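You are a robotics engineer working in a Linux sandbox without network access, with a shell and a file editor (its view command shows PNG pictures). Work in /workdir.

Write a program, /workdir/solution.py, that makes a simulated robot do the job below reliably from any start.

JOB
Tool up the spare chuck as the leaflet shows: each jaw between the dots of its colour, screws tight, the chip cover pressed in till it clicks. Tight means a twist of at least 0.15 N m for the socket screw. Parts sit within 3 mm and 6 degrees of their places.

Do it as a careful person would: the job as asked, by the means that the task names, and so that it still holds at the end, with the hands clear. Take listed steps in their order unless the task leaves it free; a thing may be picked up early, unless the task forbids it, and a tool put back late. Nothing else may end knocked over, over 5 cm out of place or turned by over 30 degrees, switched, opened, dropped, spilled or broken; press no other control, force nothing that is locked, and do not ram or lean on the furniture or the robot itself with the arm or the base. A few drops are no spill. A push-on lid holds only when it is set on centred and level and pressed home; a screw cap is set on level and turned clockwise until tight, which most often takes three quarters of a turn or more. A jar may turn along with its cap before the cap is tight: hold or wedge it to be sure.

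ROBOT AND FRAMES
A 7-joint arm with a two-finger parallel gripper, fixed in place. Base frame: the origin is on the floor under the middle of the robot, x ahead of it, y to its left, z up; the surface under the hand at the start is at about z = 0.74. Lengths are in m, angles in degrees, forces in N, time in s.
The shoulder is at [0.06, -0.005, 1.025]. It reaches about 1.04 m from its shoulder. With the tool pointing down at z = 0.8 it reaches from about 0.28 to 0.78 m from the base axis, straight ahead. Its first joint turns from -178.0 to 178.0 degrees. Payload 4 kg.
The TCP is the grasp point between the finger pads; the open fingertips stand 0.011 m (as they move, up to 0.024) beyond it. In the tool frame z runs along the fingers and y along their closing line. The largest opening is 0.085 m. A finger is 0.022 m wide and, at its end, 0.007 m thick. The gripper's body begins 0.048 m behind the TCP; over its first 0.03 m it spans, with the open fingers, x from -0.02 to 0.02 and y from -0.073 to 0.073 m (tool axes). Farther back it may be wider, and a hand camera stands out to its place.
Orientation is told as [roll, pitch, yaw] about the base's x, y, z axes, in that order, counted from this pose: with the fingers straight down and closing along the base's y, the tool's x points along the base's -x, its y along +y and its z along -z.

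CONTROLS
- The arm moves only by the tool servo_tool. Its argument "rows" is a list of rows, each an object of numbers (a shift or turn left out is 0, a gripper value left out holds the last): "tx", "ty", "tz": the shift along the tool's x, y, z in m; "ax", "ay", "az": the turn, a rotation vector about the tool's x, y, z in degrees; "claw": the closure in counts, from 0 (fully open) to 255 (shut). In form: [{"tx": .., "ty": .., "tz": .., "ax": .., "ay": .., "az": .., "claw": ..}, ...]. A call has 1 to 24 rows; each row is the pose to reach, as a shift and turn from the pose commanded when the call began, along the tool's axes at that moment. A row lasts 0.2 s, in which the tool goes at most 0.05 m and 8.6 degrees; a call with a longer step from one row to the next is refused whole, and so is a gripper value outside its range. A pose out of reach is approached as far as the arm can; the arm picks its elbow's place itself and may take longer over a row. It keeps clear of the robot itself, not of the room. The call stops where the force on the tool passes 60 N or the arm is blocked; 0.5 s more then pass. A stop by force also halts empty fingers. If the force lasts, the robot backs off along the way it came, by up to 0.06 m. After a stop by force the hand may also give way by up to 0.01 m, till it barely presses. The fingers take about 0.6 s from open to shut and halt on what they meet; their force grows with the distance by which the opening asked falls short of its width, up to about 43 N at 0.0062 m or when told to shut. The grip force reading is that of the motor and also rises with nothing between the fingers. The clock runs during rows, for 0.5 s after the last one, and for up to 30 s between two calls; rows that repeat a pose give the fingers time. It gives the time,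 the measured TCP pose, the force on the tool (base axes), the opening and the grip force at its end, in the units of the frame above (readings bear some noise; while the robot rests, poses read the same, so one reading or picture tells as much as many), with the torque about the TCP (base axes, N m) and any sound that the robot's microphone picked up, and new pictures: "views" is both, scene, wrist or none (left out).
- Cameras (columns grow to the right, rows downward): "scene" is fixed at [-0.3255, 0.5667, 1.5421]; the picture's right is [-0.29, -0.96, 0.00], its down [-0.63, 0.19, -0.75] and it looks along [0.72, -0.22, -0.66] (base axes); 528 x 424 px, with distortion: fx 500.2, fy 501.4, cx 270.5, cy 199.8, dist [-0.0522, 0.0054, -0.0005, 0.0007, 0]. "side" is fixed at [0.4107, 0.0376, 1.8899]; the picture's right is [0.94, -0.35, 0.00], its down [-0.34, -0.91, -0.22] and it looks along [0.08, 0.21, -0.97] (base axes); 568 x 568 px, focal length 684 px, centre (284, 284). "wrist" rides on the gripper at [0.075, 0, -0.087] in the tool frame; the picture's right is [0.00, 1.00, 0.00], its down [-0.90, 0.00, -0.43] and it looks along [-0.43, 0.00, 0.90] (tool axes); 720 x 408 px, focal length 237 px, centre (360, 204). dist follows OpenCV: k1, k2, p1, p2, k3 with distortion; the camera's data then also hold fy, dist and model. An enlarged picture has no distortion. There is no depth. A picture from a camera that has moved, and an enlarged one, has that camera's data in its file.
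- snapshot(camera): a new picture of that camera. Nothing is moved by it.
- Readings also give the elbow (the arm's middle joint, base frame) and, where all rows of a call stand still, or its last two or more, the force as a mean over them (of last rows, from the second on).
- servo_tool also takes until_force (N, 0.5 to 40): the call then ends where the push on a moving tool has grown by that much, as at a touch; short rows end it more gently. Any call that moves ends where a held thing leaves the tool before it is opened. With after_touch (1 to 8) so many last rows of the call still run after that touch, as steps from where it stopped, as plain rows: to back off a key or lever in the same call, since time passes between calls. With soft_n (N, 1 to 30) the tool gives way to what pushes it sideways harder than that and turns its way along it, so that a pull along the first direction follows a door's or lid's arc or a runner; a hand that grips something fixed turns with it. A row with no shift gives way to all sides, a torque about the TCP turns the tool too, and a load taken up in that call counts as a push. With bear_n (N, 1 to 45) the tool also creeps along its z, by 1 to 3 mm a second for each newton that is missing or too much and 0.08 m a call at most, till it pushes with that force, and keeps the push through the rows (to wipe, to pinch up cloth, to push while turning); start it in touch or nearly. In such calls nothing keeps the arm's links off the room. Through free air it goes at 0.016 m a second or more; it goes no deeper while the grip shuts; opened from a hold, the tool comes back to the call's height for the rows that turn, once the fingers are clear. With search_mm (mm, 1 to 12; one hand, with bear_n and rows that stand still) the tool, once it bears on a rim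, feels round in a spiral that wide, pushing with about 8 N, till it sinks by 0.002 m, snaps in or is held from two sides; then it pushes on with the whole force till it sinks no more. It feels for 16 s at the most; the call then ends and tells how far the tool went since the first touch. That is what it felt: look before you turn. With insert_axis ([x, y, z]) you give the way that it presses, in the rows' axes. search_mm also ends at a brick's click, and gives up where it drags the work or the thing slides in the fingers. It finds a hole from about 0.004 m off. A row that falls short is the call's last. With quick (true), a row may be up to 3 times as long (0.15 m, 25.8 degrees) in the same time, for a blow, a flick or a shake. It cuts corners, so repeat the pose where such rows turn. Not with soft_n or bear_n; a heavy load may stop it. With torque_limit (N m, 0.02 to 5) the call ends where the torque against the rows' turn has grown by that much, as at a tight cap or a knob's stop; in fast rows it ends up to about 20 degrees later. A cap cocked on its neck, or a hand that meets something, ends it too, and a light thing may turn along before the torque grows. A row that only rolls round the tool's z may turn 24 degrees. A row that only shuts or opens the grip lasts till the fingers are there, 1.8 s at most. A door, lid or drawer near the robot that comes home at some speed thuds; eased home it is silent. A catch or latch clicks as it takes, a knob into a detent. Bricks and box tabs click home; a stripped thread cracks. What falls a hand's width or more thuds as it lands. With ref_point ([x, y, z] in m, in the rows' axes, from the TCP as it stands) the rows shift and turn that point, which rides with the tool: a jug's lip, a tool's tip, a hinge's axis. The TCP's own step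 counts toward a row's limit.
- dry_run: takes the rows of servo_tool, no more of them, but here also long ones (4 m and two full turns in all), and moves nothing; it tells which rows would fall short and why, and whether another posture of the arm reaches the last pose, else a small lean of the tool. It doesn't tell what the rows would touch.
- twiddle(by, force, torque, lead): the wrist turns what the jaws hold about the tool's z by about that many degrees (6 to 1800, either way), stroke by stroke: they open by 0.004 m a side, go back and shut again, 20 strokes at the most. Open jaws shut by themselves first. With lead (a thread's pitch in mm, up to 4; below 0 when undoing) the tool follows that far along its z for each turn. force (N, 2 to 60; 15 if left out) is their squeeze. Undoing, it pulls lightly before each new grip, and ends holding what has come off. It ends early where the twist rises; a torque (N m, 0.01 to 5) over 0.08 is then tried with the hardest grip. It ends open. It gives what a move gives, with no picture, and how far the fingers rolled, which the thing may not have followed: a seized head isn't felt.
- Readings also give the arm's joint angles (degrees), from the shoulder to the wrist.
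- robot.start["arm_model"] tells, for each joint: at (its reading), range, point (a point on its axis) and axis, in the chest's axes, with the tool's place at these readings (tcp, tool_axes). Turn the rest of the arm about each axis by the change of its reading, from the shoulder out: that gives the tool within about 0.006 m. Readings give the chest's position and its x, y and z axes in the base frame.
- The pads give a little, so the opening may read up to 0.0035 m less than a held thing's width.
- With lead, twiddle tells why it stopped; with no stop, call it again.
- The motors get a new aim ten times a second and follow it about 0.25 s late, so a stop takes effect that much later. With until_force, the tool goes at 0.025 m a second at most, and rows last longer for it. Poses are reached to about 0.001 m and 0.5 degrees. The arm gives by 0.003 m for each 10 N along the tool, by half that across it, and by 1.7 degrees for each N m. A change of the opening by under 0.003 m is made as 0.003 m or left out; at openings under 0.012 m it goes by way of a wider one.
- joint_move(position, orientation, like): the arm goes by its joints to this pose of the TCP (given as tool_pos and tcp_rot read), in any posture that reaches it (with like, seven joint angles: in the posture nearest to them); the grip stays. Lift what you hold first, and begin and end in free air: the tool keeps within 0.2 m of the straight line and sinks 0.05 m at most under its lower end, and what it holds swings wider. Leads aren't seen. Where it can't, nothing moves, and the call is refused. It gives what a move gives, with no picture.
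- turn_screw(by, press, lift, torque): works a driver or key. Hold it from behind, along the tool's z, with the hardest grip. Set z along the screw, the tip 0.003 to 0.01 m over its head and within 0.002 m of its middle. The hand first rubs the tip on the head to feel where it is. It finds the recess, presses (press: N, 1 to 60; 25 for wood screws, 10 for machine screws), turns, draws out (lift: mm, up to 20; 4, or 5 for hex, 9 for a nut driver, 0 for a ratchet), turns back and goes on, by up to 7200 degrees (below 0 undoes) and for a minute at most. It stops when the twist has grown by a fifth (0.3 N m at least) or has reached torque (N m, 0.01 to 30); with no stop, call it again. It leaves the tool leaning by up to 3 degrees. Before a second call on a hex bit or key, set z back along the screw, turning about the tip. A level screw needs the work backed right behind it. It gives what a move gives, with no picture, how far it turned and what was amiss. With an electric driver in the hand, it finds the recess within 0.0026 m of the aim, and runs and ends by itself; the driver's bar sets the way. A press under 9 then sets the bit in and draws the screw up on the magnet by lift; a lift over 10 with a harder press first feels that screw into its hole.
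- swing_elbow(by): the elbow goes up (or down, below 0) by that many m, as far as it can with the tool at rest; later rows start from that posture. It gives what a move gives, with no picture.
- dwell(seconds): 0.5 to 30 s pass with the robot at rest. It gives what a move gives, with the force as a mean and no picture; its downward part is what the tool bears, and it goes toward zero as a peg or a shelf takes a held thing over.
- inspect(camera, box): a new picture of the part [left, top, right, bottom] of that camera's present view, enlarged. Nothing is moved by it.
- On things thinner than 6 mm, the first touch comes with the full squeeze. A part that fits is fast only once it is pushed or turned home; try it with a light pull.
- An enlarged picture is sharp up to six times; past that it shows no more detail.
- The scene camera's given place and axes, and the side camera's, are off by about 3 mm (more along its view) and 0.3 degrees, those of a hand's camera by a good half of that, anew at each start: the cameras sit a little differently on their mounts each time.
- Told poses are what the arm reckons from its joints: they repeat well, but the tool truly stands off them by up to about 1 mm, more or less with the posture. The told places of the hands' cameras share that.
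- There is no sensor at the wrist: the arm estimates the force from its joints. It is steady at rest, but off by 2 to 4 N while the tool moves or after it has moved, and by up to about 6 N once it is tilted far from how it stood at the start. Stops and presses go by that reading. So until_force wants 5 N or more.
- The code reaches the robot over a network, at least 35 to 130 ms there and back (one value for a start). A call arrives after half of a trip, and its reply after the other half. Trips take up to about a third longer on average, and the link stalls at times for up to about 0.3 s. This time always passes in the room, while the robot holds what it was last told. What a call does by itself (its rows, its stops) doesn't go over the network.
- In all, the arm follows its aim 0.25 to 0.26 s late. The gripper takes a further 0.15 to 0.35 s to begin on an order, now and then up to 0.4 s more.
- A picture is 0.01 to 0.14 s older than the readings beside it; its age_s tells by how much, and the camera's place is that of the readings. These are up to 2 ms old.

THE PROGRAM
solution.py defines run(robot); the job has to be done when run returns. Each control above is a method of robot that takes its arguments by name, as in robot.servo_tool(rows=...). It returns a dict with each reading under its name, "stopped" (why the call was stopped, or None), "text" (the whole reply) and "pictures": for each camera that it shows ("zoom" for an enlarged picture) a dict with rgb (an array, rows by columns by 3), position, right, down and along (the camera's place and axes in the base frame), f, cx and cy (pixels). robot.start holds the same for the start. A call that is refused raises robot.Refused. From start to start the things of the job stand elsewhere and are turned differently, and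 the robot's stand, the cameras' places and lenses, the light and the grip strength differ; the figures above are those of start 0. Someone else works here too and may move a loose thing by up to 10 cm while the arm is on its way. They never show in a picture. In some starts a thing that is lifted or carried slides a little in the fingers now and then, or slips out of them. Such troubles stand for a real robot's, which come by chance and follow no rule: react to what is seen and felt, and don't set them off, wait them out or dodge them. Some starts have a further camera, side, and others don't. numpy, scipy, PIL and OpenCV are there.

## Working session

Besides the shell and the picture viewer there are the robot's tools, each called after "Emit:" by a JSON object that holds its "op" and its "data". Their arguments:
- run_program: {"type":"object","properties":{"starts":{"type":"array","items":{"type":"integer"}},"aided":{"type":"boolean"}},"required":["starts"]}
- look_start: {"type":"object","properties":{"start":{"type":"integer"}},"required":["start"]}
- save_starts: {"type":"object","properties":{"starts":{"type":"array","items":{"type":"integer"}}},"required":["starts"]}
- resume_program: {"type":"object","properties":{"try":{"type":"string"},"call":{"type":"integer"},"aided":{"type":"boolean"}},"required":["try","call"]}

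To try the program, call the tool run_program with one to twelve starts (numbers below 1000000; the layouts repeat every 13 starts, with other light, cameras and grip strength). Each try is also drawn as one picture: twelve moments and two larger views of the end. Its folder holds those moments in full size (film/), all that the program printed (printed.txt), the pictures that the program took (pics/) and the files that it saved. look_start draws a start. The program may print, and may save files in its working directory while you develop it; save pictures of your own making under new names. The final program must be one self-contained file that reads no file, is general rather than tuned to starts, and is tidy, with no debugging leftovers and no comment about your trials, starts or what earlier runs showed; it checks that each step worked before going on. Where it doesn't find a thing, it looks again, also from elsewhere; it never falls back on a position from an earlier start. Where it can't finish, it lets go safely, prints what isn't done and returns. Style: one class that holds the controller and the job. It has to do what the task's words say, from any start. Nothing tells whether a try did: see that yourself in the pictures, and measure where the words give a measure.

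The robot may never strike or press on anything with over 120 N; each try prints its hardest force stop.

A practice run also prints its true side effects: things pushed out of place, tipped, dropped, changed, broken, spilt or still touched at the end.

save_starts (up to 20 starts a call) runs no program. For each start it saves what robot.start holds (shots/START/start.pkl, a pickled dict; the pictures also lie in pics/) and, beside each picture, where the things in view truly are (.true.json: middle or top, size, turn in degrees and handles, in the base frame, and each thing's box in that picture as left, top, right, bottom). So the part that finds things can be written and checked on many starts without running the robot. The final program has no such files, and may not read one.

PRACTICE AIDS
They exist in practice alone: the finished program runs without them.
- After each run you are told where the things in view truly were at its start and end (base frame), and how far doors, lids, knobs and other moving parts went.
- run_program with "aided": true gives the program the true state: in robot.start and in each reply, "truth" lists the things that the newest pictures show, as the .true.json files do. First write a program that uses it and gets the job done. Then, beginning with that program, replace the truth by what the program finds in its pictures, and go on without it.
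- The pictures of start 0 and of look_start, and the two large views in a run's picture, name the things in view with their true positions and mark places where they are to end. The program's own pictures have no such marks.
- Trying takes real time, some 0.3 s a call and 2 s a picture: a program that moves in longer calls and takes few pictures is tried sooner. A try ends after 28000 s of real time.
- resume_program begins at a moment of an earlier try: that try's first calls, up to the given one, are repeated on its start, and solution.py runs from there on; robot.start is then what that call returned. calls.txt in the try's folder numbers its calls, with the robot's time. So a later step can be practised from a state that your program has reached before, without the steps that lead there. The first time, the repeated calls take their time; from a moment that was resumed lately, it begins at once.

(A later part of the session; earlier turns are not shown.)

Emit:
{"op": "run_program", "data": {"starts": [714,717,730,740,741,742,743,744,745,746,747,748]}}

```text
start 714: the program ran to its end; ended at 1248 s after 758 calls; force stops 0; side effects: none; picture: runs/039_start714/film.png
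truly, at the start (base frame, m): jaw key middle [0.287, 0.375, 0.748], turned -135.0 degrees; top jaw middle [0.396, 0.212, 0.758], turned 74.0 degrees; stop post middle [0.501, -0.022, 0.765], turned 61.0 degrees; jaw key middle [0.509, 0.035, 0.748], turned -75.0 degrees; top jaw middle [0.56, 0.351, 0.758], turned 77.0 degrees; stop post middle [0.729, 0.038, 0.765], turned 61.0 degrees; jaw key middle [0.26, 0.229, 0.748], turned -89.0 degrees; top jaw middle [0.351, 0.296, 0.758], turned -95.0 degrees; stop post middle [0.863, -0.164, 0.765], turned 42.0 degrees; socket screw middle [0.75, 0.083, 0.745], turned 43.0 degrees; socket screw middle [0.697, -0.099, 0.762], turned -46.0 degrees; socket screw middle [0.733, -0.136, 0.762], turned -46.0 degrees; chip cover middle [0.526, 0.274, 0.755], turned -48.0 degrees
truly, at the end (base frame, m): jaw key middle [0.618, 0.145, 0.821], turned 105.0 degrees; top jaw middle [0.645, 0.221, 0.838], turned 45.0 degrees; stop post middle [0.666, 0.168, 0.823], turned 75.0 degrees; jaw key middle [0.636, 0.212, 0.821], turned -135.0 degrees; top jaw middle [0.557, 0.198, 0.838], turned 165.0 degrees; stop post middle [0.593, 0.242, 0.823], turned 75.0 degrees; jaw key middle [0.57, 0.194, 0.821], turned 165.0 degrees; top jaw middle [0.622, 0.133, 0.838], turned -75.0 degrees; stop post middle [0.566, 0.141, 0.823], turned 86.0 degrees; socket screw middle [0.544, 0.201, 0.829], turned -60.0 degrees; socket screw middle [0.655, 0.23, 0.829], turned -137.0 degrees; socket screw middle [0.625, 0.12, 0.829], turned -133.0 degrees; chip cover middle [0.608, 0.184, 0.817], turned -49.0 degrees; t-handle hex key middle [0.864, 0.04, 0.803], turned -34.0 degrees; hex key holder middle [0.864, 0.04, 0.76], turned -34.0 degrees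; leaflet middle [0.795, 0.435, 0.873], turned -48.0 degrees
screw (blue): it slipped out of the fingers
The chuck is tooled up.
END 758 1248.4

start 717: the program ran to its end; ended at 1232 s after 636 calls; force stops 0; side effects: none; picture: runs/039_start717/film.png
truly, at the start (base frame, m): jaw key middle [0.405, 0.533, 0.748], turned 53.0 degrees; top jaw middle [0.211, 0.401, 0.758], turned 6.0 degrees; stop post middle [0.468, 0.422, 0.765], turned -68.0 degrees; jaw key middle [0.048, 0.63, 0.748], turned 41.0 degrees; top jaw middle [0.244, 0.568, 0.758], turned 64.0 degrees; stop post middle [0.261, 0.28, 0.765], turned 114.0 degrees; jaw key middle [0.388, 0.599, 0.748], turned -91.0 degrees; top jaw middle [0.171, 0.678, 0.758], turned -56.0 degrees; stop post middle [0.613, 0.18, 0.765], turned 59.0 degrees; socket screw middle [0.365, 0.265, 0.745], turned 126.0 degrees; socket screw middle [0.449, 0.127, 0.762], turned -46.0 degrees; socket screw middle [0.485, 0.09, 0.762], turned -46.0 degrees; chip cover middle [0.302, 0.656, 0.755], turned -39.0 degrees
truly, at the end (base frame, m): jaw key middle [0.371, 0.393, 0.821], turned 105.0 degrees; top jaw middle [0.398, 0.469, 0.838], turned 46.0 degrees; stop post middle [0.318, 0.389, 0.823], turned -53.0 degrees; jaw key middle [0.389, 0.46, 0.821], turned -134.0 degrees; top jaw middle [0.31, 0.445, 0.838], turned 165.0 degrees; stop post middle [0.345, 0.489, 0.823], turned 114.0 degrees; jaw key middle [0.322, 0.442, 0.821], turned -15.0 degrees; top jaw middle [0.374, 0.38, 0.838], turned -76.0 degrees; stop post middle [0.419, 0.416, 0.823], turned 82.0 degrees; socket screw middle [0.378, 0.368, 0.829], turned 168.0 degrees; socket screw middle [0.407, 0.478, 0.829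], turned 175.0 degrees; socket screw middle [0.297, 0.448, 0.829], turned -157.0 degrees; chip cover middle [0.361, 0.431, 0.817], turned -54.0 degrees; t-handle hex key middle [0.555, 0.384, 0.803], turned -51.0 degrees; hex key holder middle [0.555, 0.384, 0.76], turned -51.0 degrees; leaflet middle [0.561, 0.652, 0.873], turned -45.0 degrees
jaw key (blue): it slipped out of the fingers
jaw key (blue): the fingers did not get hold of it
The chuck is tooled up.
END 636 1231.5

start 730: the program ran to its end; ended at 1137 s after 671 calls; force stops 0; side effects: none; picture: runs/039_start730/film.png
truly, at the start (base frame, m): jaw key middle [0.405, 0.533, 0.748], turned 53.0 degrees; top jaw middle [0.211, 0.401, 0.758], turned 6.0 degrees; stop post middle [0.468, 0.422, 0.765], turned -68.0 degrees; jaw key middle [0.048, 0.63, 0.748], turned 41.0 degrees; top jaw middle [0.244, 0.568, 0.758], turned 64.0 degrees; stop post middle [0.261, 0.28, 0.765], turned 114.0 degrees; jaw key middle [0.388, 0.599, 0.748], turned -91.0 degrees; top jaw middle [0.171, 0.678, 0.758], turned -56.0 degrees; stop post middle [0.613, 0.18, 0.765], turned 59.0 degrees; socket screw middle [0.365, 0.265, 0.745], turned 126.0 degrees; socket screw middle [0.449, 0.127, 0.762], turned -46.0 degrees; socket screw middle [0.485, 0.09, 0.762], turned -46.0 degrees; chip cover middle [0.302, 0.656, 0.755], turned -39.0 degrees; chuck parts holder middle [0.47, 0.148, 0.75], turned -46.0 degrees; t-handle hex key middle [0.555, 0.384, 0.803], turned -51.0 degrees; hex key holder middle [0.555, 0.384, 0.76], turned -51.0 degrees
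truly, at the end (base frame, m): jaw key middle [0.371, 0.393, 0.821], turned 105.0 degrees; top jaw middle [0.398, 0.469, 0.838], turned 46.0 degrees; stop post middle [0.419, 0.416, 0.823], turned -68.0 degrees; jaw key middle [0.322, 0.442, 0.821], turned -15.0 degrees; top jaw middle [0.31, 0.445, 0.838], turned 165.0 degrees; stop post middle [0.318, 0.389, 0.823], turned 115.0 degrees; jaw key middle [0.389, 0.459, 0.821], turned -135.0 degrees; top jaw middle [0.375, 0.38, 0.838], turned -75.0 degrees; stop post middle [0.345, 0.489, 0.823], turned 104.0 degrees; socket screw middle [0.378, 0.368, 0.829], turned 178.0 degrees; socket screw middle [0.297, 0.448, 0.829], turned -151.0 degrees; socket screw middle [0.407, 0.478, 0.829], turned 180.0 degrees; chip cover middle [0.361, 0.431, 0.817], turned -54.0 degrees; t-handle hex key middle [0.555, 0.384, 0.803], turned -51.0 degrees; hex key holder middle [0.555, 0.384, 0.76], turned -51.0 degrees; leaflet middle [0.561, 0.652, 0.873], turned -45.0 degrees
jaw key (red): it is no longer where it was
The chuck is tooled up.
END 671 1137.2

start 740: the program ran to its end; ended at 1199 s after 702 calls; force stops 0; side effects: none; picture: runs/039_start740/film.png
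truly, at the start (base frame, m): jaw key middle [0.287, 0.375, 0.748], turned -135.0 degrees; top jaw middle [0.396, 0.212, 0.758], turned 74.0 degrees; stop post middle [0.501, -0.022, 0.765], turned 61.0 degrees; jaw key middle [0.509, 0.035, 0.748], turned -75.0 degrees; top jaw middle [0.56, 0.351, 0.758], turned 77.0 degrees; stop post middle [0.729, 0.038, 0.765], turned 61.0 degrees; jaw key middle [0.26, 0.229, 0.748], turned -89.0 degrees; top jaw middle [0.351, 0.296, 0.758], turned -95.0 degrees; stop post middle [0.863, -0.164, 0.765], turned 42.0 degrees; socket screw middle [0.75, 0.083, 0.745], turned 43.0 degrees; socket screw middle [0.697, -0.099, 0.762], turned -46.0 degrees; socket screw middle [0.733, -0.136, 0.762], turned -46.0 degrees; chip cover middle [0.526, 0.274, 0.755], turned -48.0 degrees
truly, at the end (base frame, m): jaw key middle [0.619, 0.145, 0.821], turned 105.0 degrees; top jaw middle [0.646, 0.221, 0.838], turned 45.0 degrees; stop post middle [0.593, 0.242, 0.823], turned 91.0 degrees; jaw key middle [0.636, 0.212, 0.821], turned -135.0 degrees; top jaw middle [0.557, 0.197, 0.838], turned 165.0 degrees; stop post middle [0.666, 0.168, 0.823], turned 75.0 degrees; jaw key middle [0.569, 0.194, 0.821], turned 165.0 degrees; top jaw middle [0.622, 0.132, 0.838], turned -75.0 degrees; stop post middle [0.566, 0.141, 0.823], turned 79.0 degrees; socket screw middle [0.544, 0.201, 0.829], turned 34.0 degrees; socket screw middle [0.655, 0.23, 0.829], turned 159.0 degrees; socket screw middle [0.625, 0.12, 0.829], turned -132.0 degrees; chip cover middle [0.608, 0.184, 0.817], turned -46.0 degrees; t-handle hex key middle [0.864, 0.04, 0.803], turned -34.0 degrees; hex key holder middle [0.864, 0.04, 0.76], turned -34.0 degrees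; leaflet middle [0.795, 0.435, 0.873], turned -48.0 degrees
stop post (blue): it slipped out of the fingers
The chuck is tooled up.
END 702 1198.8

start 741: the program ran to its end; ended at 841 s after 502 calls; force stops 0; side effects: none; picture: runs/039_start741/film.png
truly, at the start (base frame, m): jaw key middle [0.259, 0.334, 0.748], turned 35.0 degrees; top jaw middle [0.32, 0.439, 0.758], turned 67.0 degrees; stop post middle [0.772, 0.071, 0.765], turned -73.0 degrees; jaw key middle [0.532, 0.49, 0.748], turned 172.0 degrees; top jaw middle [0.337, 0.628, 0.758], turned 34.0 degrees; stop post middle [0.51, 0.042, 0.765], turned 150.0 degrees; jaw key middle [0.319, 0.309, 0.748], turned 139.0 degrees; top jaw middle [0.288, 0.73, 0.758], turned 172.0 degrees; stop post middle [0.622, -0.013, 0.765], turned -53.0 degrees; socket screw middle [0.395, 0.216, 0.745], turned 88.0 degrees; socket screw middle [0.484, 0.232, 0.745], turned -83.0 degrees; socket screw middle [0.626, 0.057, 0.762], turned -45.0 degrees; chip cover middle [0.443, 0.562, 0.755], turned -66.0 degrees
truly, at the end (base frame, m): jaw key middle [0.53, 0.389, 0.821], turned 45.0 degrees; top jaw middle [0.539, 0.398, 0.838], turned 45.0 degrees; stop post middle [0.772, 0.071, 0.765], turned -73.0 degrees; jaw key middle [0.463, 0.37, 0.823], turned 165.0 degrees; top jaw middle [0.45, 0.371, 0.84], turned 165.0 degrees; stop post middle [0.51, 0.042, 0.765], turned 150.0 degrees; jaw key middle [0.512, 0.322, 0.821], turned 105.0 degrees; top jaw middle [0.516, 0.309, 0.838], turned -75.0 degrees; stop post middle [0.622, -0.013, 0.765], turned -53.0 degrees; socket screw middle [0.395, 0.216, 0.745], turned 88.0 degrees; socket screw middle [0.484, 0.232, 0.745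], turned -83.0 degrees; socket screw middle [0.626, 0.057, 0.762], turned -45.0 degrees; chip cover middle [0.502, 0.361, 0.817], turned -80.0 degrees
jaw (blue): it does not sit in its place
jaw key (blue): it was not found
jaw key (blue): it was not found
jaw key (blue): it was not found
Not done: jaw key (blue), jaw (blue), screw (red), screw (yellow), screw (blue), stop post (yellow), stop post (red), stop post (blue)
END 502 841.0

start 742: the program ran to its end; ended at 956 s after 509 calls; force stops 0; side effects: none; picture: runs/039_start742/film.png
truly, at the start (base frame, m): jaw key middle [0.322, -0.184, 0.748], turned 43.0 degrees; top jaw middle [0.525, -0.038, 0.758], turned -11.0 degrees; stop post middle [0.603, -0.196, 0.765], turned -23.0 degrees; jaw key middle [0.534, 0.192, 0.748], turned -49.0 degrees; top jaw middle [0.441, -0.055, 0.758], turned -13.0 degrees; stop post middle [0.336, -0.51, 0.765], turned -102.0 degrees; jaw key middle [0.724, -0.001, 0.748], turned -108.0 degrees; top jaw middle [0.587, 0.063, 0.758], turned 83.0 degrees; stop post middle [0.311, -0.303, 0.765], turned -164.0 degrees; socket screw middle [0.464, -0.384, 0.745], turned 74.0 degrees; socket screw middle [0.414, -0.527, 0.762], turned -94.0 degrees; socket screw middle [0.41, -0.579, 0.762], turned -94.0 degrees; chip cover middle [0.607, -0.116, 0.755], turned -99.0 degrees
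truly, at the end (base frame, m): jaw key middle [0.49, -0.215, 0.821], turned 120.0 degrees; top jaw middle [0.563, -0.25, 0.838], turned 0.0 degrees; stop post middle [0.45, -0.25, 0.823], turned -38.0 degrees; jaw key middle [0.49, -0.285, 0.821], turned -120.0 degrees; top jaw middle [0.483, -0.204, 0.838], turned 120.0 degrees; stop post middle [0.54, -0.302, 0.823], turned -71.0 degrees; jaw key middle [0.55, -0.25, 0.821], turned -180.0 degrees; top jaw middle [0.484, -0.296, 0.838], turned -120.0 degrees; stop post middle [0.54, -0.198, 0.823], turned -134.0 degrees; socket screw middle [0.477, -0.193, 0.829], turned -42.0 degrees; socket screw middle [0.477, -0.307, 0.829], turned -174.0 degrees; socket screw middle [0.576, -0.25, 0.829], turned 79.0 degrees; chip cover middle [0.51, -0.25, 0.817], turned -114.0 degrees; t-handle hex key middle [0.598, -0.421, 0.803], turned -82.0 degrees; hex key holder middle [0.598, -0.421, 0.76], turned -82.0 degrees; leaflet middle [0.81, -0.343, 0.873], turned -78.0 degrees
The chuck is tooled up.
END 509 955.7

start 743: the program ran to its end; ended at 937 s after 508 calls; force stops 0; side effects: none; picture: runs/039_start743/film.png
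truly, at the start (base frame, m): jaw key middle [0.405, 0.533, 0.748], turned 53.0 degrees; top jaw middle [0.211, 0.401, 0.758], turned 6.0 degrees; stop post middle [0.468, 0.422, 0.765], turned -68.0 degrees; jaw key middle [0.048, 0.63, 0.748], turned 41.0 degrees; top jaw middle [0.244, 0.568, 0.758], turned 64.0 degrees; stop post middle [0.261, 0.28, 0.765], turned 114.0 degrees; jaw key middle [0.388, 0.599, 0.748], turned -91.0 degrees; top jaw middle [0.171, 0.678, 0.758], turned -56.0 degrees; stop post middle [0.613, 0.18, 0.765], turned 59.0 degrees; socket screw middle [0.365, 0.265, 0.745], turned 126.0 degrees; socket screw middle [0.449, 0.127, 0.762], turned -46.0 degrees; socket screw middle [0.485, 0.09, 0.762], turned -46.0 degrees; chip cover middle [0.302, 0.656, 0.755], turned -39.0 degrees; t-handle hex key middle [0.555, 0.384, 0.803], turned -51.0 degrees
truly, at the end (base frame, m): jaw key middle [0.371, 0.393, 0.821], turned 105.0 degrees; top jaw middle [0.398, 0.469, 0.838], turned 45.0 degrees; stop post middle [0.318, 0.389, 0.823], turned -53.0 degrees; top jaw middle [0.31, 0.445, 0.838], turned 165.0 degrees; stop post middle [0.419, 0.416, 0.823], turned 113.0 degrees; jaw key middle [0.322, 0.441, 0.821], turned -15.0 degrees; top jaw middle [0.375, 0.38, 0.838], turned -75.0 degrees; stop post middle [0.345, 0.489, 0.823], turned 105.0 degrees; socket screw middle [0.378, 0.368, 0.829], turned 165.0 degrees; socket screw middle [0.297, 0.448, 0.829], turned -149.0 degrees; socket screw middle [0.407, 0.478, 0.829], turned -178.0 degrees; chip cover middle [0.361, 0.431, 0.817], turned -49.0 degrees; t-handle hex key middle [0.555, 0.384, 0.803], turned -51.0 degrees; hex key holder middle [0.555, 0.384, 0.76], turned -51.0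 degrees; leaflet middle [0.561, 0.652, 0.873], turned -45.0 degrees; chuck parts holder middle [0.47, 0.148, 0.75], turned -46.0 degrees
chip cover: it is no longer where it was
The chuck is tooled up.
END 508 936.9

start 744: the program ran to its end; ended at 945 s after 471 calls; force stops 0; side effects: none; picture: runs/039_start744/film.png
truly, at the start (base frame, m): jaw key middle [0.506, 0.49, 0.748], turned 124.0 degrees; top jaw middle [0.282, 0.43, 0.758], turned 65.0 degrees; stop post middle [0.687, -0.012, 0.765], turned 11.0 degrees; jaw key middle [0.334, 0.458, 0.748], turned 116.0 degrees; top jaw middle [0.27, 0.502, 0.758], turned 39.0 degrees; stop post middle [0.578, 0.046, 0.765], turned -7.0 degrees; jaw key middle [0.323, 0.307, 0.748], turned -28.0 degrees; top jaw middle [0.198, 0.543, 0.758], turned -102.0 degrees; stop post middle [0.595, -0.033, 0.765], turned 122.0 degrees; socket screw middle [0.449, 0.189, 0.745], turned 82.0 degrees; socket screw middle [0.607, 0.112, 0.762], turned -51.0 degrees; socket screw middle [0.64, 0.072, 0.762], turned -51.0 degrees; chip cover middle [0.436, 0.528, 0.755], turned -46.0 degrees
truly, at the end (base frame, m): jaw key middle [0.512, 0.322, 0.821], turned 105.0 degrees; top jaw middle [0.54, 0.398, 0.838], turned 45.0 degrees; stop post middle [0.486, 0.419, 0.823], turned 55.0 degrees; jaw key middle [0.463, 0.371, 0.821], turned 165.0 degrees; top jaw middle [0.451, 0.374, 0.838], turned 165.0 degrees; stop post middle [0.46, 0.318, 0.823], turned 24.0 degrees; jaw key middle [0.53, 0.389, 0.821], turned -135.0 degrees; top jaw middle [0.516, 0.31, 0.838], turned -75.0 degrees; stop post middle [0.56, 0.345, 0.823], turned 166.0 degrees; socket screw middle [0.438, 0.378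, 0.829], turned 37.0 degrees; socket screw middle [0.549, 0.407, 0.829], turned 142.0 degrees; socket screw middle [0.519, 0.297, 0.829], turned -144.0 degrees; chip cover middle [0.502, 0.361, 0.817], turned -61.0 degrees; t-handle hex key middle [0.73, 0.323, 0.803], turned -43.0 degrees; hex key holder middle [0.73, 0.323, 0.76], turned -43.0 degrees; leaflet middle [0.612, 0.646, 0.873], turned -62.0 degrees
The chuck is tooled up.
END 471 944.8

start 745: the program ran to its end; ended at 500 s after 311 calls; force stops 0; side effects: none; picture: runs/039_start745/film.png
truly, at the start (base frame, m): jaw key middle [0.333, 0.072, 0.748], turned -44.0 degrees; top jaw middle [0.456, -0.055, 0.758], turned -34.0 degrees; stop post middle [0.347, -0.147, 0.765], turned 144.0 degrees; jaw key middle [0.396, -0.046, 0.748], turned 6.0 degrees; top jaw middle [0.426, 0.032, 0.758], turned -1.0 degrees; stop post middle [0.351, -0.462, 0.765], turned 127.0 degrees; jaw key middle [0.561, 0.141, 0.748], turned 160.0 degrees; top jaw middle [0.616, 0.143, 0.758], turned 26.0 degrees; stop post middle [0.431, -0.566, 0.765], turned 37.0 degrees; socket screw middle [0.423, -0.35, 0.762], turned -92.0 degrees; socket screw middle [0.421, -0.402, 0.762], turned -92.0 degrees; socket screw middle [0.419, -0.454, 0.762], turned -92.0 degrees; chip cover middle [0.586, 0.029, 0.755], turned -43.0 degrees; t-handle hex key middle [0.606, -0.356, 0.803], turned -76.0 degrees; chuck parts holder middle [0.451, -0.403, 0.75], turned -92.0 degrees; hex key holder middle [0.606, -0.356, 0.76], turned -76.0 degrees
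truly, at the end (base frame, m): jaw key middle [0.333, 0.072, 0.748], turned -44.0 degrees; top jaw middle [0.456, -0.055, 0.758], turned -34.0 degrees; stop post middle [0.347, -0.147, 0.765], turned 144.0 degrees; jaw key middle [0.396, -0.046, 0.748], turned 6.0 degrees; top jaw middle [0.426, 0.032, 0.758], turned -1.0 degrees; stop post middle [0.351, -0.462, 0.765], turned 127.0 degrees; jaw key middle [0.561, 0.141, 0.748], turned 160.0 degrees; top jaw middle [0.616, 0.143, 0.758], turned 26.0 degrees; stop post middle [0.431, -0.566, 0.765], turned 37.0 degrees; socket screw middle [0.423, -0.35, 0.762], turned -92.0 degrees; socket screw middle [0.421, -0.402, 0.762], turned -92.0 degrees; socket screw middle [0.419, -0.454, 0.762], turned -92.0 degrees; chip cover middle [0.586, 0.029, 0.755], turned -43.0 degrees
chip cover: it was not found
chip cover: it was not found
chip cover: it was not found
Not done: chip cover, jaw key (red), jaw key (yellow), jaw key (blue), jaw (red), jaw (yellow), jaw (blue), screw (red), screw (yellow), screw (blue),
END 311 499.8

start 746: the program ran to its end; ended at 1079 s after 650 calls; force stops 0; side effects: none; picture: runs/039_start746/film.png
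truly, at the start (base frame, m): jaw key middle [0.567, 0.568, 0.748], turned 2.0 degrees; top jaw middle [0.498, 0.47, 0.758], turned 47.0 degrees; stop post middle [0.491, 0.4, 0.765], turned -156.0 degrees; jaw key middle [0.576, 0.442, 0.748], turned 63.0 degrees; top jaw middle [0.358, 0.294, 0.758], turned -102.0 degrees; stop post middle [0.684, 0.334, 0.765], turned -52.0 degrees; jaw key middle [0.329, 0.369, 0.748], turned 137.0 degrees; top jaw middle [0.374, 0.623, 0.758], turned 83.0 degrees; stop post middle [0.7, 0.256, 0.765], turned -131.0 degrees; socket screw middle [0.59, 0.083, 0.745], turned 153.0 degrees; socket screw middle [0.696, 0.023, 0.762], turned -56.0 degrees; socket screw middle [0.725, -0.02, 0.762], turned -56.0 degrees; chip cover middle [0.39, 0.419, 0.755], turned 179.0 degrees
truly, at the end (base frame, m): jaw key middle [0.534, 0.3, 0.821], turned -15.0 degrees; top jaw middle [0.61, 0.327, 0.838], turned 46.0 degrees; stop post middle [0.631, 0.274, 0.823], turned -173.0 degrees; jaw key middle [0.601, 0.318, 0.821], turned 45.0 degrees; top jaw middle [0.521, 0.304, 0.838], turned 165.0 degrees; stop post middle [0.53, 0.247, 0.823], turned -54.0 degrees; jaw key middle [0.583, 0.251, 0.821], turned 105.0 degrees; top jaw middle [0.586, 0.239, 0.838], turned -75.0 degrees; stop post middle [0.557, 0.348, 0.823], turned -116.0 degrees; socket screw middle [0.509, 0.307, 0.829], turned 21.0 degrees; socket screw middle [0.59, 0.226, 0.829], turned -130.0 degrees; socket screw middle [0.619, 0.337, 0.829], turned -132.0 degrees; chip cover middle [0.573, 0.29, 0.817], turned 149.0 degrees; t-handle hex key middle [0.779, 0.197, 0.803], turned -72.0 degrees; hex key holder middle [0.779, 0.197, 0.76], turned -72.0 degrees; leaflet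 middle [0.795, 0.532, 0.873], turned -47.0 degrees
The chuck is tooled up.
END 650 1078.9

start 747: the program ran to its end; ended at 1098 s after 585 calls; force stops 0; side effects: none; picture: runs/039_start747/film.png
truly, at the start (base frame, m): jaw key middle [0.603, 0.22, 0.748], turned 135.0 degrees; top jaw middle [0.463, -0.041, 0.758], turned 30.0 degrees; stop post middle [0.603, -0.33, 0.748], turned 165.0 degrees; jaw key middle [0.326, 0.077, 0.748], turned -90.0 degrees; top jaw middle [0.398, 0.048, 0.758], turned -26.0 degrees; stop post middle [0.352, -0.499, 0.765], turned 70.0 degrees; jaw key middle [0.343, -0.211, 0.748], turned 87.0 degrees; top jaw middle [0.516, 0.142, 0.758], turned -128.0 degrees; stop post middle [0.607, -0.616, 0.765], turned -114.0 degrees; socket screw middle [0.419, -0.303, 0.745], turned 121.0 degrees; socket screw middle [0.425, -0.448, 0.762], turned -88.0 degrees; socket screw middle [0.426, -0.5, 0.762], turned -88.0 degrees; chip cover middle [0.555, -0.064, 0.755], turned -93.0 degrees; leaflet middle [0.785, -0.106, 0.873], turned -78.0 degrees
truly, at the end (base frame, m): jaw key middle [0.55, -0.2, 0.821], turned 0.0 degrees; top jaw middle [0.563, -0.2, 0.838], turned 0.0 degrees; stop post middle [0.45, -0.2, 0.823], turned -161.0 degrees; jaw key middle [0.49, -0.165, 0.821], turned -60.0 degrees; top jaw middle [0.483, -0.154, 0.838], turned 120.0 degrees; stop post middle [0.54, -0.252, 0.823], turned 98.0 degrees; jaw key middle [0.49, -0.235, 0.821], turned 60.0 degrees; top jaw middle [0.483, -0.246, 0.838], turned -119.0 degrees; stop post middle [0.54, -0.148, 0.823], turned -112.0 degrees; socket screw middle [0.477, -0.143, 0.829], turned -40.0 degrees; socket screw middle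 [0.576, -0.2, 0.829], turned -175.0 degrees; socket screw middle [0.477, -0.257, 0.829], turned 177.0 degrees; chip cover middle [0.51, -0.2, 0.817], turned -108.0 degrees; t-handle hex key middle [0.629, -0.454, 0.803], turned -93.0 degrees; leaflet middle [0.785, -0.106, 0.873], turned -78.0 degrees; hex key holder middle [0.629, -0.455, 0.76], turned -93.0 degrees
solution.py:1263: UserWarning: Gimbal lock detected. Setting third angle to zero since it is not possible to uniquely determine all angles.
  return self.grip(plan)
solution.py:1423: UserWarning: Gimbal lock detected. Setting third angle to zero since it is not possible to uniquely determine all angles.
  self.set_down(place)
jaw key (red): it slipped out of the fingers
The chuck is tooled up.
END 585 1098.0

start 748: the program ran to its end; ended at 1195 s after 682 calls; force stops 0; side effects: none; picture: runs/039_start748/film.png
truly, at the start (base frame, m): jaw key middle [0.32, 0.24, 0.748], turned -131.0 degrees; top jaw middle [0.624, 0.397, 0.758], turned 6.0 degrees; stop post middle [0.594, 0.006, 0.765], turned 166.0 degrees; jaw key middle [0.503, 0.493, 0.748], turned 86.0 degrees; top jaw middle [0.478, 0.342, 0.758], turned -149.0 degrees; stop post middle [0.873, 0.184, 0.765], turned 17.0 degrees; jaw key middle [0.408, 0.408, 0.748], turned -9.0 degrees; top jaw middle [0.39, 0.466, 0.758], turned 66.0 degrees; stop post middle [0.566, 0.067, 0.765], turned -120.0 degrees; socket screw middle [0.511, 0.066, 0.745], turned -121.0 degrees; socket screw middle [0.687, -0.091, 0.762], turned -40.0 degrees; socket screw middle [0.727, -0.124, 0.762], turned -40.0 degrees; chip cover middle [0.56, 0.439, 0.755], turned -22.0 degrees; chuck parts holder middle [0.706, -0.068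, 0.75], turned -40.0 degrees
truly, at the end (base frame, m): jaw key middle [0.672, 0.247, 0.821], turned -135.0 degrees; top jaw middle [0.681, 0.257, 0.838], turned 45.0 degrees; stop post middle [0.702, 0.204, 0.823], turned -179.0 degrees; jaw key middle [0.654, 0.18, 0.821], turned 105.0 degrees; top jaw middle [0.593, 0.233, 0.838], turned 165.0 degrees; stop post middle [0.601, 0.177, 0.823], turned 30.0 degrees; jaw key middle [0.605, 0.229, 0.821], turned -15.0 degrees; top jaw middle [0.657, 0.168, 0.838], turned -74.0 degrees; stop post middle [0.628, 0.277, 0.823], turned -107.0 degrees; socket screw middle [0.58, 0.236, 0.829], turned 62.0 degrees; socket screw middle [0.69, 0.266, 0.829], turned -117.0 degrees; socket screw middle [0.661, 0.155, 0.829], turned -128.0 degrees; chip cover middle [0.644, 0.219, 0.817], turned -36.0 degrees; t-handle hex key middle [0.891, 0.058, 0.803], turned -53.0 degrees; leaflet middle [0.932, 0.334, 0.873], turned -44.0 degrees; hex key holder middle [0.891, 0.058, 0.76], turned -53.0 degrees
The chuck is tooled up.
END 682 1195.1
```

```bash
cd /workdir && cut -c1-330 runs/039_start745/out.txt | head -70; cat kv.py
```

```text
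   0    0.0  > survey
  31   48.7    fit survey CHUCK share 0.67 mm [-0.78  2.19 -0.03] deg [0.   0.   0.09]
  31   48.7    fit survey CHUCK share 0.67 mm [ 0.   -0.   -0.02] deg [ 0.    0.   -0.01]
  31   48.7    > review [view, view, view, view, view, view, view]
  31   48.7    < review [screw@[ 0.4201 -0.4544  0.7625]/l0/s1.47, screw@[ 0.423  -0.3509  0.7625]/l0/s1.43, screw@[ 0.4213 -0.4023  0.7625]/l0/s1.41] cpu 5.5
  49   75.8  > review [view, view, view, view, view, view, view, view, view]
  49   75.8  < review [screw@[ 0.4236 -0.3506  0.7625]/l0/s1.48, screw@[ 0.4201 -0.4543  0.7625]/l0/s1.47, screw@[ 0.4225 -0.4009  0.7625]/l0/s1.42, red jaw@[ 0.4575 -0.0552  0.758 ]/l0/s1.31] cpu 5.5
  69  110.0  > review [view, view, view, view, view, view, view, view, view]
  69  110.0  < review [screw@[ 0.4202 -0.4543  0.7625]/l0/s1.36, screw@[ 0.4236 -0.3506  0.7625]/l0/s1.31, screw@[ 0.422  -0.4026  0.7625]/l0/s1.28] cpu 6.2
  88  138.7  > review [view, view, view, view, view, view, view, view, view]
  88  138.7  < review [screw@[ 0.4215 -0.4025  0.7625]/l0/s1.44, screw@[ 0.4232 -0.3506  0.7625]/l0/s1.42, red jaw@[ 0.4581 -0.0549  0.758 ]/l0/s1.29, screw@[ 0.4198 -0.4546  0.7625]/l0/s1.26] cpu 5.3
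  88  138.7  > do chip cover
  88  138.7    > choose chip cover
  88  138.7      > search chip cover None
 104  172.2        > strays chip cover [view, view, view, view, view, view]
 104  172.2        < strays [] cpu 0.5
 104  172.2        > review [view, view, view, view, view, view]
 104  172.2        < review [screw@[ 0.4231 -0.4022  0.7625]/l0/s1.36, screw@[ 0.4247 -0.3502  0.7625]/l0/s1.34, screw@[ 0.4215 -0.4541  0.7625]/l0/s1.30] cpu 3.8
 122  196.9        > review [view, view, view, view, view, view, view, view, view]
 122  196.9        < review [screw@[ 0.422  -0.4025  0.7625]/l0/s1.46, screw@[ 0.4197 -0.454   0.7625]/l0/s1.44, screw@[ 0.4238 -0.3501  0.7625]/l0/s1.42, red jaw@[ 0.4573 -0.0549  0.758 ]/l0/s1.29] cpu 5.4
 142  230.7        > review [view, view, view, view, view, view, view, view, view]
 142  230.7        < review [screw@[ 0.423  -0.3508  0.7625]/l0/s1.44, screw@[ 0.422  -0.4059  0.7765]/l0/s1.37, screw@[ 0.4202 -0.4555  0.7625]/l0/s1.31, screw@[ 0.422  -0.405   0.7625]/l0/s1.30] cpu 4.0
 161  256.9        > review [view, view, view, view, view, view, view, view, view]
 161  256.9        < review [screw@[ 0.4232 -0.3503  0.7625]/l0/s1.48, screw@[ 0.4216 -0.4023  0.7625]/l0/s1.39, red jaw@[ 0.4576 -0.0548  0.758 ]/l0/s1.29, screw@[ 0.42   -0.4543  0.7625]/l0/s1.24] cpu 5.0
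 161  256.9    ! FAIL choose RuntimeError('it was not found')
 161  256.9  ! FAIL do RuntimeError('it was not found')
chip cover: it was not found
 161  256.9  > recover
 162  263.6  > do chip cover
 162  263.6    > choose chip cover
 162  263.6      > search chip cover None
 178  291.8        > strays chip cover [view, view, view, view, view, view]
 178  291.8        < strays [] cpu 0.4
 178  291.8        > review [view, view, view, view, view, view]
 178  291.8        < review [screw@[ 0.4227 -0.4022  0.7625]/l0/s1.39, screw@[ 0.4244 -0.3502  0.7625]/l0/s1.36, screw@[ 0.4211 -0.4542  0.7625]/l0/s1.27] cpu 3.4
 197  317.1        > review [view, view, view, view, view, view, view, view, view]
 197  317.1        < review [screw@[ 0.42   -0.4541  0.7625]/l0/s1.49, screw@[ 0.4238 -0.3507  0.7625]/l0/s1.49, screw@[ 0.4216 -0.4022  0.7625]/l0/s1.42, red jaw@[ 0.4569 -0.0553  0.758 ]/l0/s1.32] cpu 4.5
 217  349.7        > review [view, view, view, view, view, view, view, view, view]
 217  349.7        < review [screw@[ 0.4198 -0.4547  0.7625]/l0/s1.49, screw@[ 0.4238 -0.3507  0.7625]/l0/s1.34, screw@[ 0.4222 -0.4061  0.7765]/l0/s1.28, screw@[ 0.4221 -0.4048  0.7625]/l0/s1.21] cpu 4.2
 236  376.1        > review [view, view, view, view, view, view, view, view, view]
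 236  376.1        < review [screw@[ 0.4233 -0.3503  0.7625]/l0/s1.49, screw@[ 0.42   -0.4544  0.7625]/l0/s1.33, screw@[ 0.4216 -0.4023  0.7625]/l0/s1.33, red jaw@[ 0.4582 -0.0552  0.758 ]/l0/s1.28] cpu 4.2
 236  376.1    ! FAIL choose RuntimeError('it was not found')
 236  376.1  ! FAIL do RuntimeError('it was not found')
chip cover: it was not found
 236  376.1  > recover
 237  381.8  > do chip cover
 237  381.8    > choose chip cover
 237  381.8      > search chip cover None
 253  409.8        > strays chip cover [view, view, view, view, view, view]
 253  409.8        < strays [] cpu 0.4
 253  409.8        > review [view, view, view, view, view, view]
 253  409.8        < review [screw@[ 0.4239 -0.3505  0.7625]/l0/s1.35, screw@[ 0.423  -0.4021  0.7625]/l0/s1.33, screw@[ 0.4214 -0.4542  0.7625]/l0/s1.27] cpu 2.3
 271  433.1        > review [view, view, view, view, view, view, view, view, view]
 271  433.1        < review [screw@[ 0.4221 -0.4026  0.7625]/l0/s1.55, screw@[ 0.42   -0.4544  0.7625]/l0/s1.37, screw@[ 0.4238 -0.3503  0.7625]/l0/s1.34, red jaw@[ 0.457  -0.0548  0.758 ]/l0/s1.32] cpu 4.4
 291  465.6        > review [view, view, view, view, view, view, view, view, view]
 291  465.6        < review [screw@[ 0.4235 -0.3512  0.7625]/l0/s1.35, screw@[ 0.4205 -0.4552  0.7625]/l0/s1.31, screw@[ 0.4222 -0.4054  0.7765]/l0/s1.30, screw@[ 0.4223 -0.4048  0.7625]/l0/s1.26] cpu 3.9
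 310  491.6        > review [view, view, view, view, view, view, view, view, view]
 310  491.6        < review [screw@[ 0.4233 -0.3506  0.7625]/l0/s1.45, screw@[ 0.4217 -0.4026  0.7625]/l0/s1.36, screw@[ 0.4201 -0.4546  0.7625]/l0/s1.34, red jaw@[ 0.4579 -0.0554  0.758 ]/l0/s1.33] cpu 6.7
 310  491.6    ! FAIL choose RuntimeError('it was not found')
 310  491.6  ! FAIL do RuntimeError('it was not found')
chip cover: it was not found
Not done: chip cover, jaw key (red), jaw key (yellow), jaw key (blue), jaw (red), jaw (yellow), jaw (blue), screw (red), screw (yellow), screw (blue), stop post (yellow), stop post (red), stop post (blue)
END 311 499.8
from off import *
run=sys.argv[1]; import glob
V=list(records(glob.glob(f'runs/{run}*')[0]+'/views.pkl'))
sel=[int(a) for a in sys.argv[2:]] or range(len(V))
ims=[cv2.imdecode(V[i]['pic']['png'],1)[...,::-1].copy() for i in sel]
for im,i in zip(ims,sel): cv2.putText(im,str(V[i]['n']),(5,20),0,.7,(0,255,0),2)
ims=[cv2.resize(i,(720,408)) for i in ims]
if len(ims)%2: ims.append(0*ims[0])
cv2.imwrite('pics/x.jpg',np.vstack([np.hstack(ims[i:i+2]) for i in range(0,len(ims),2)]))
```

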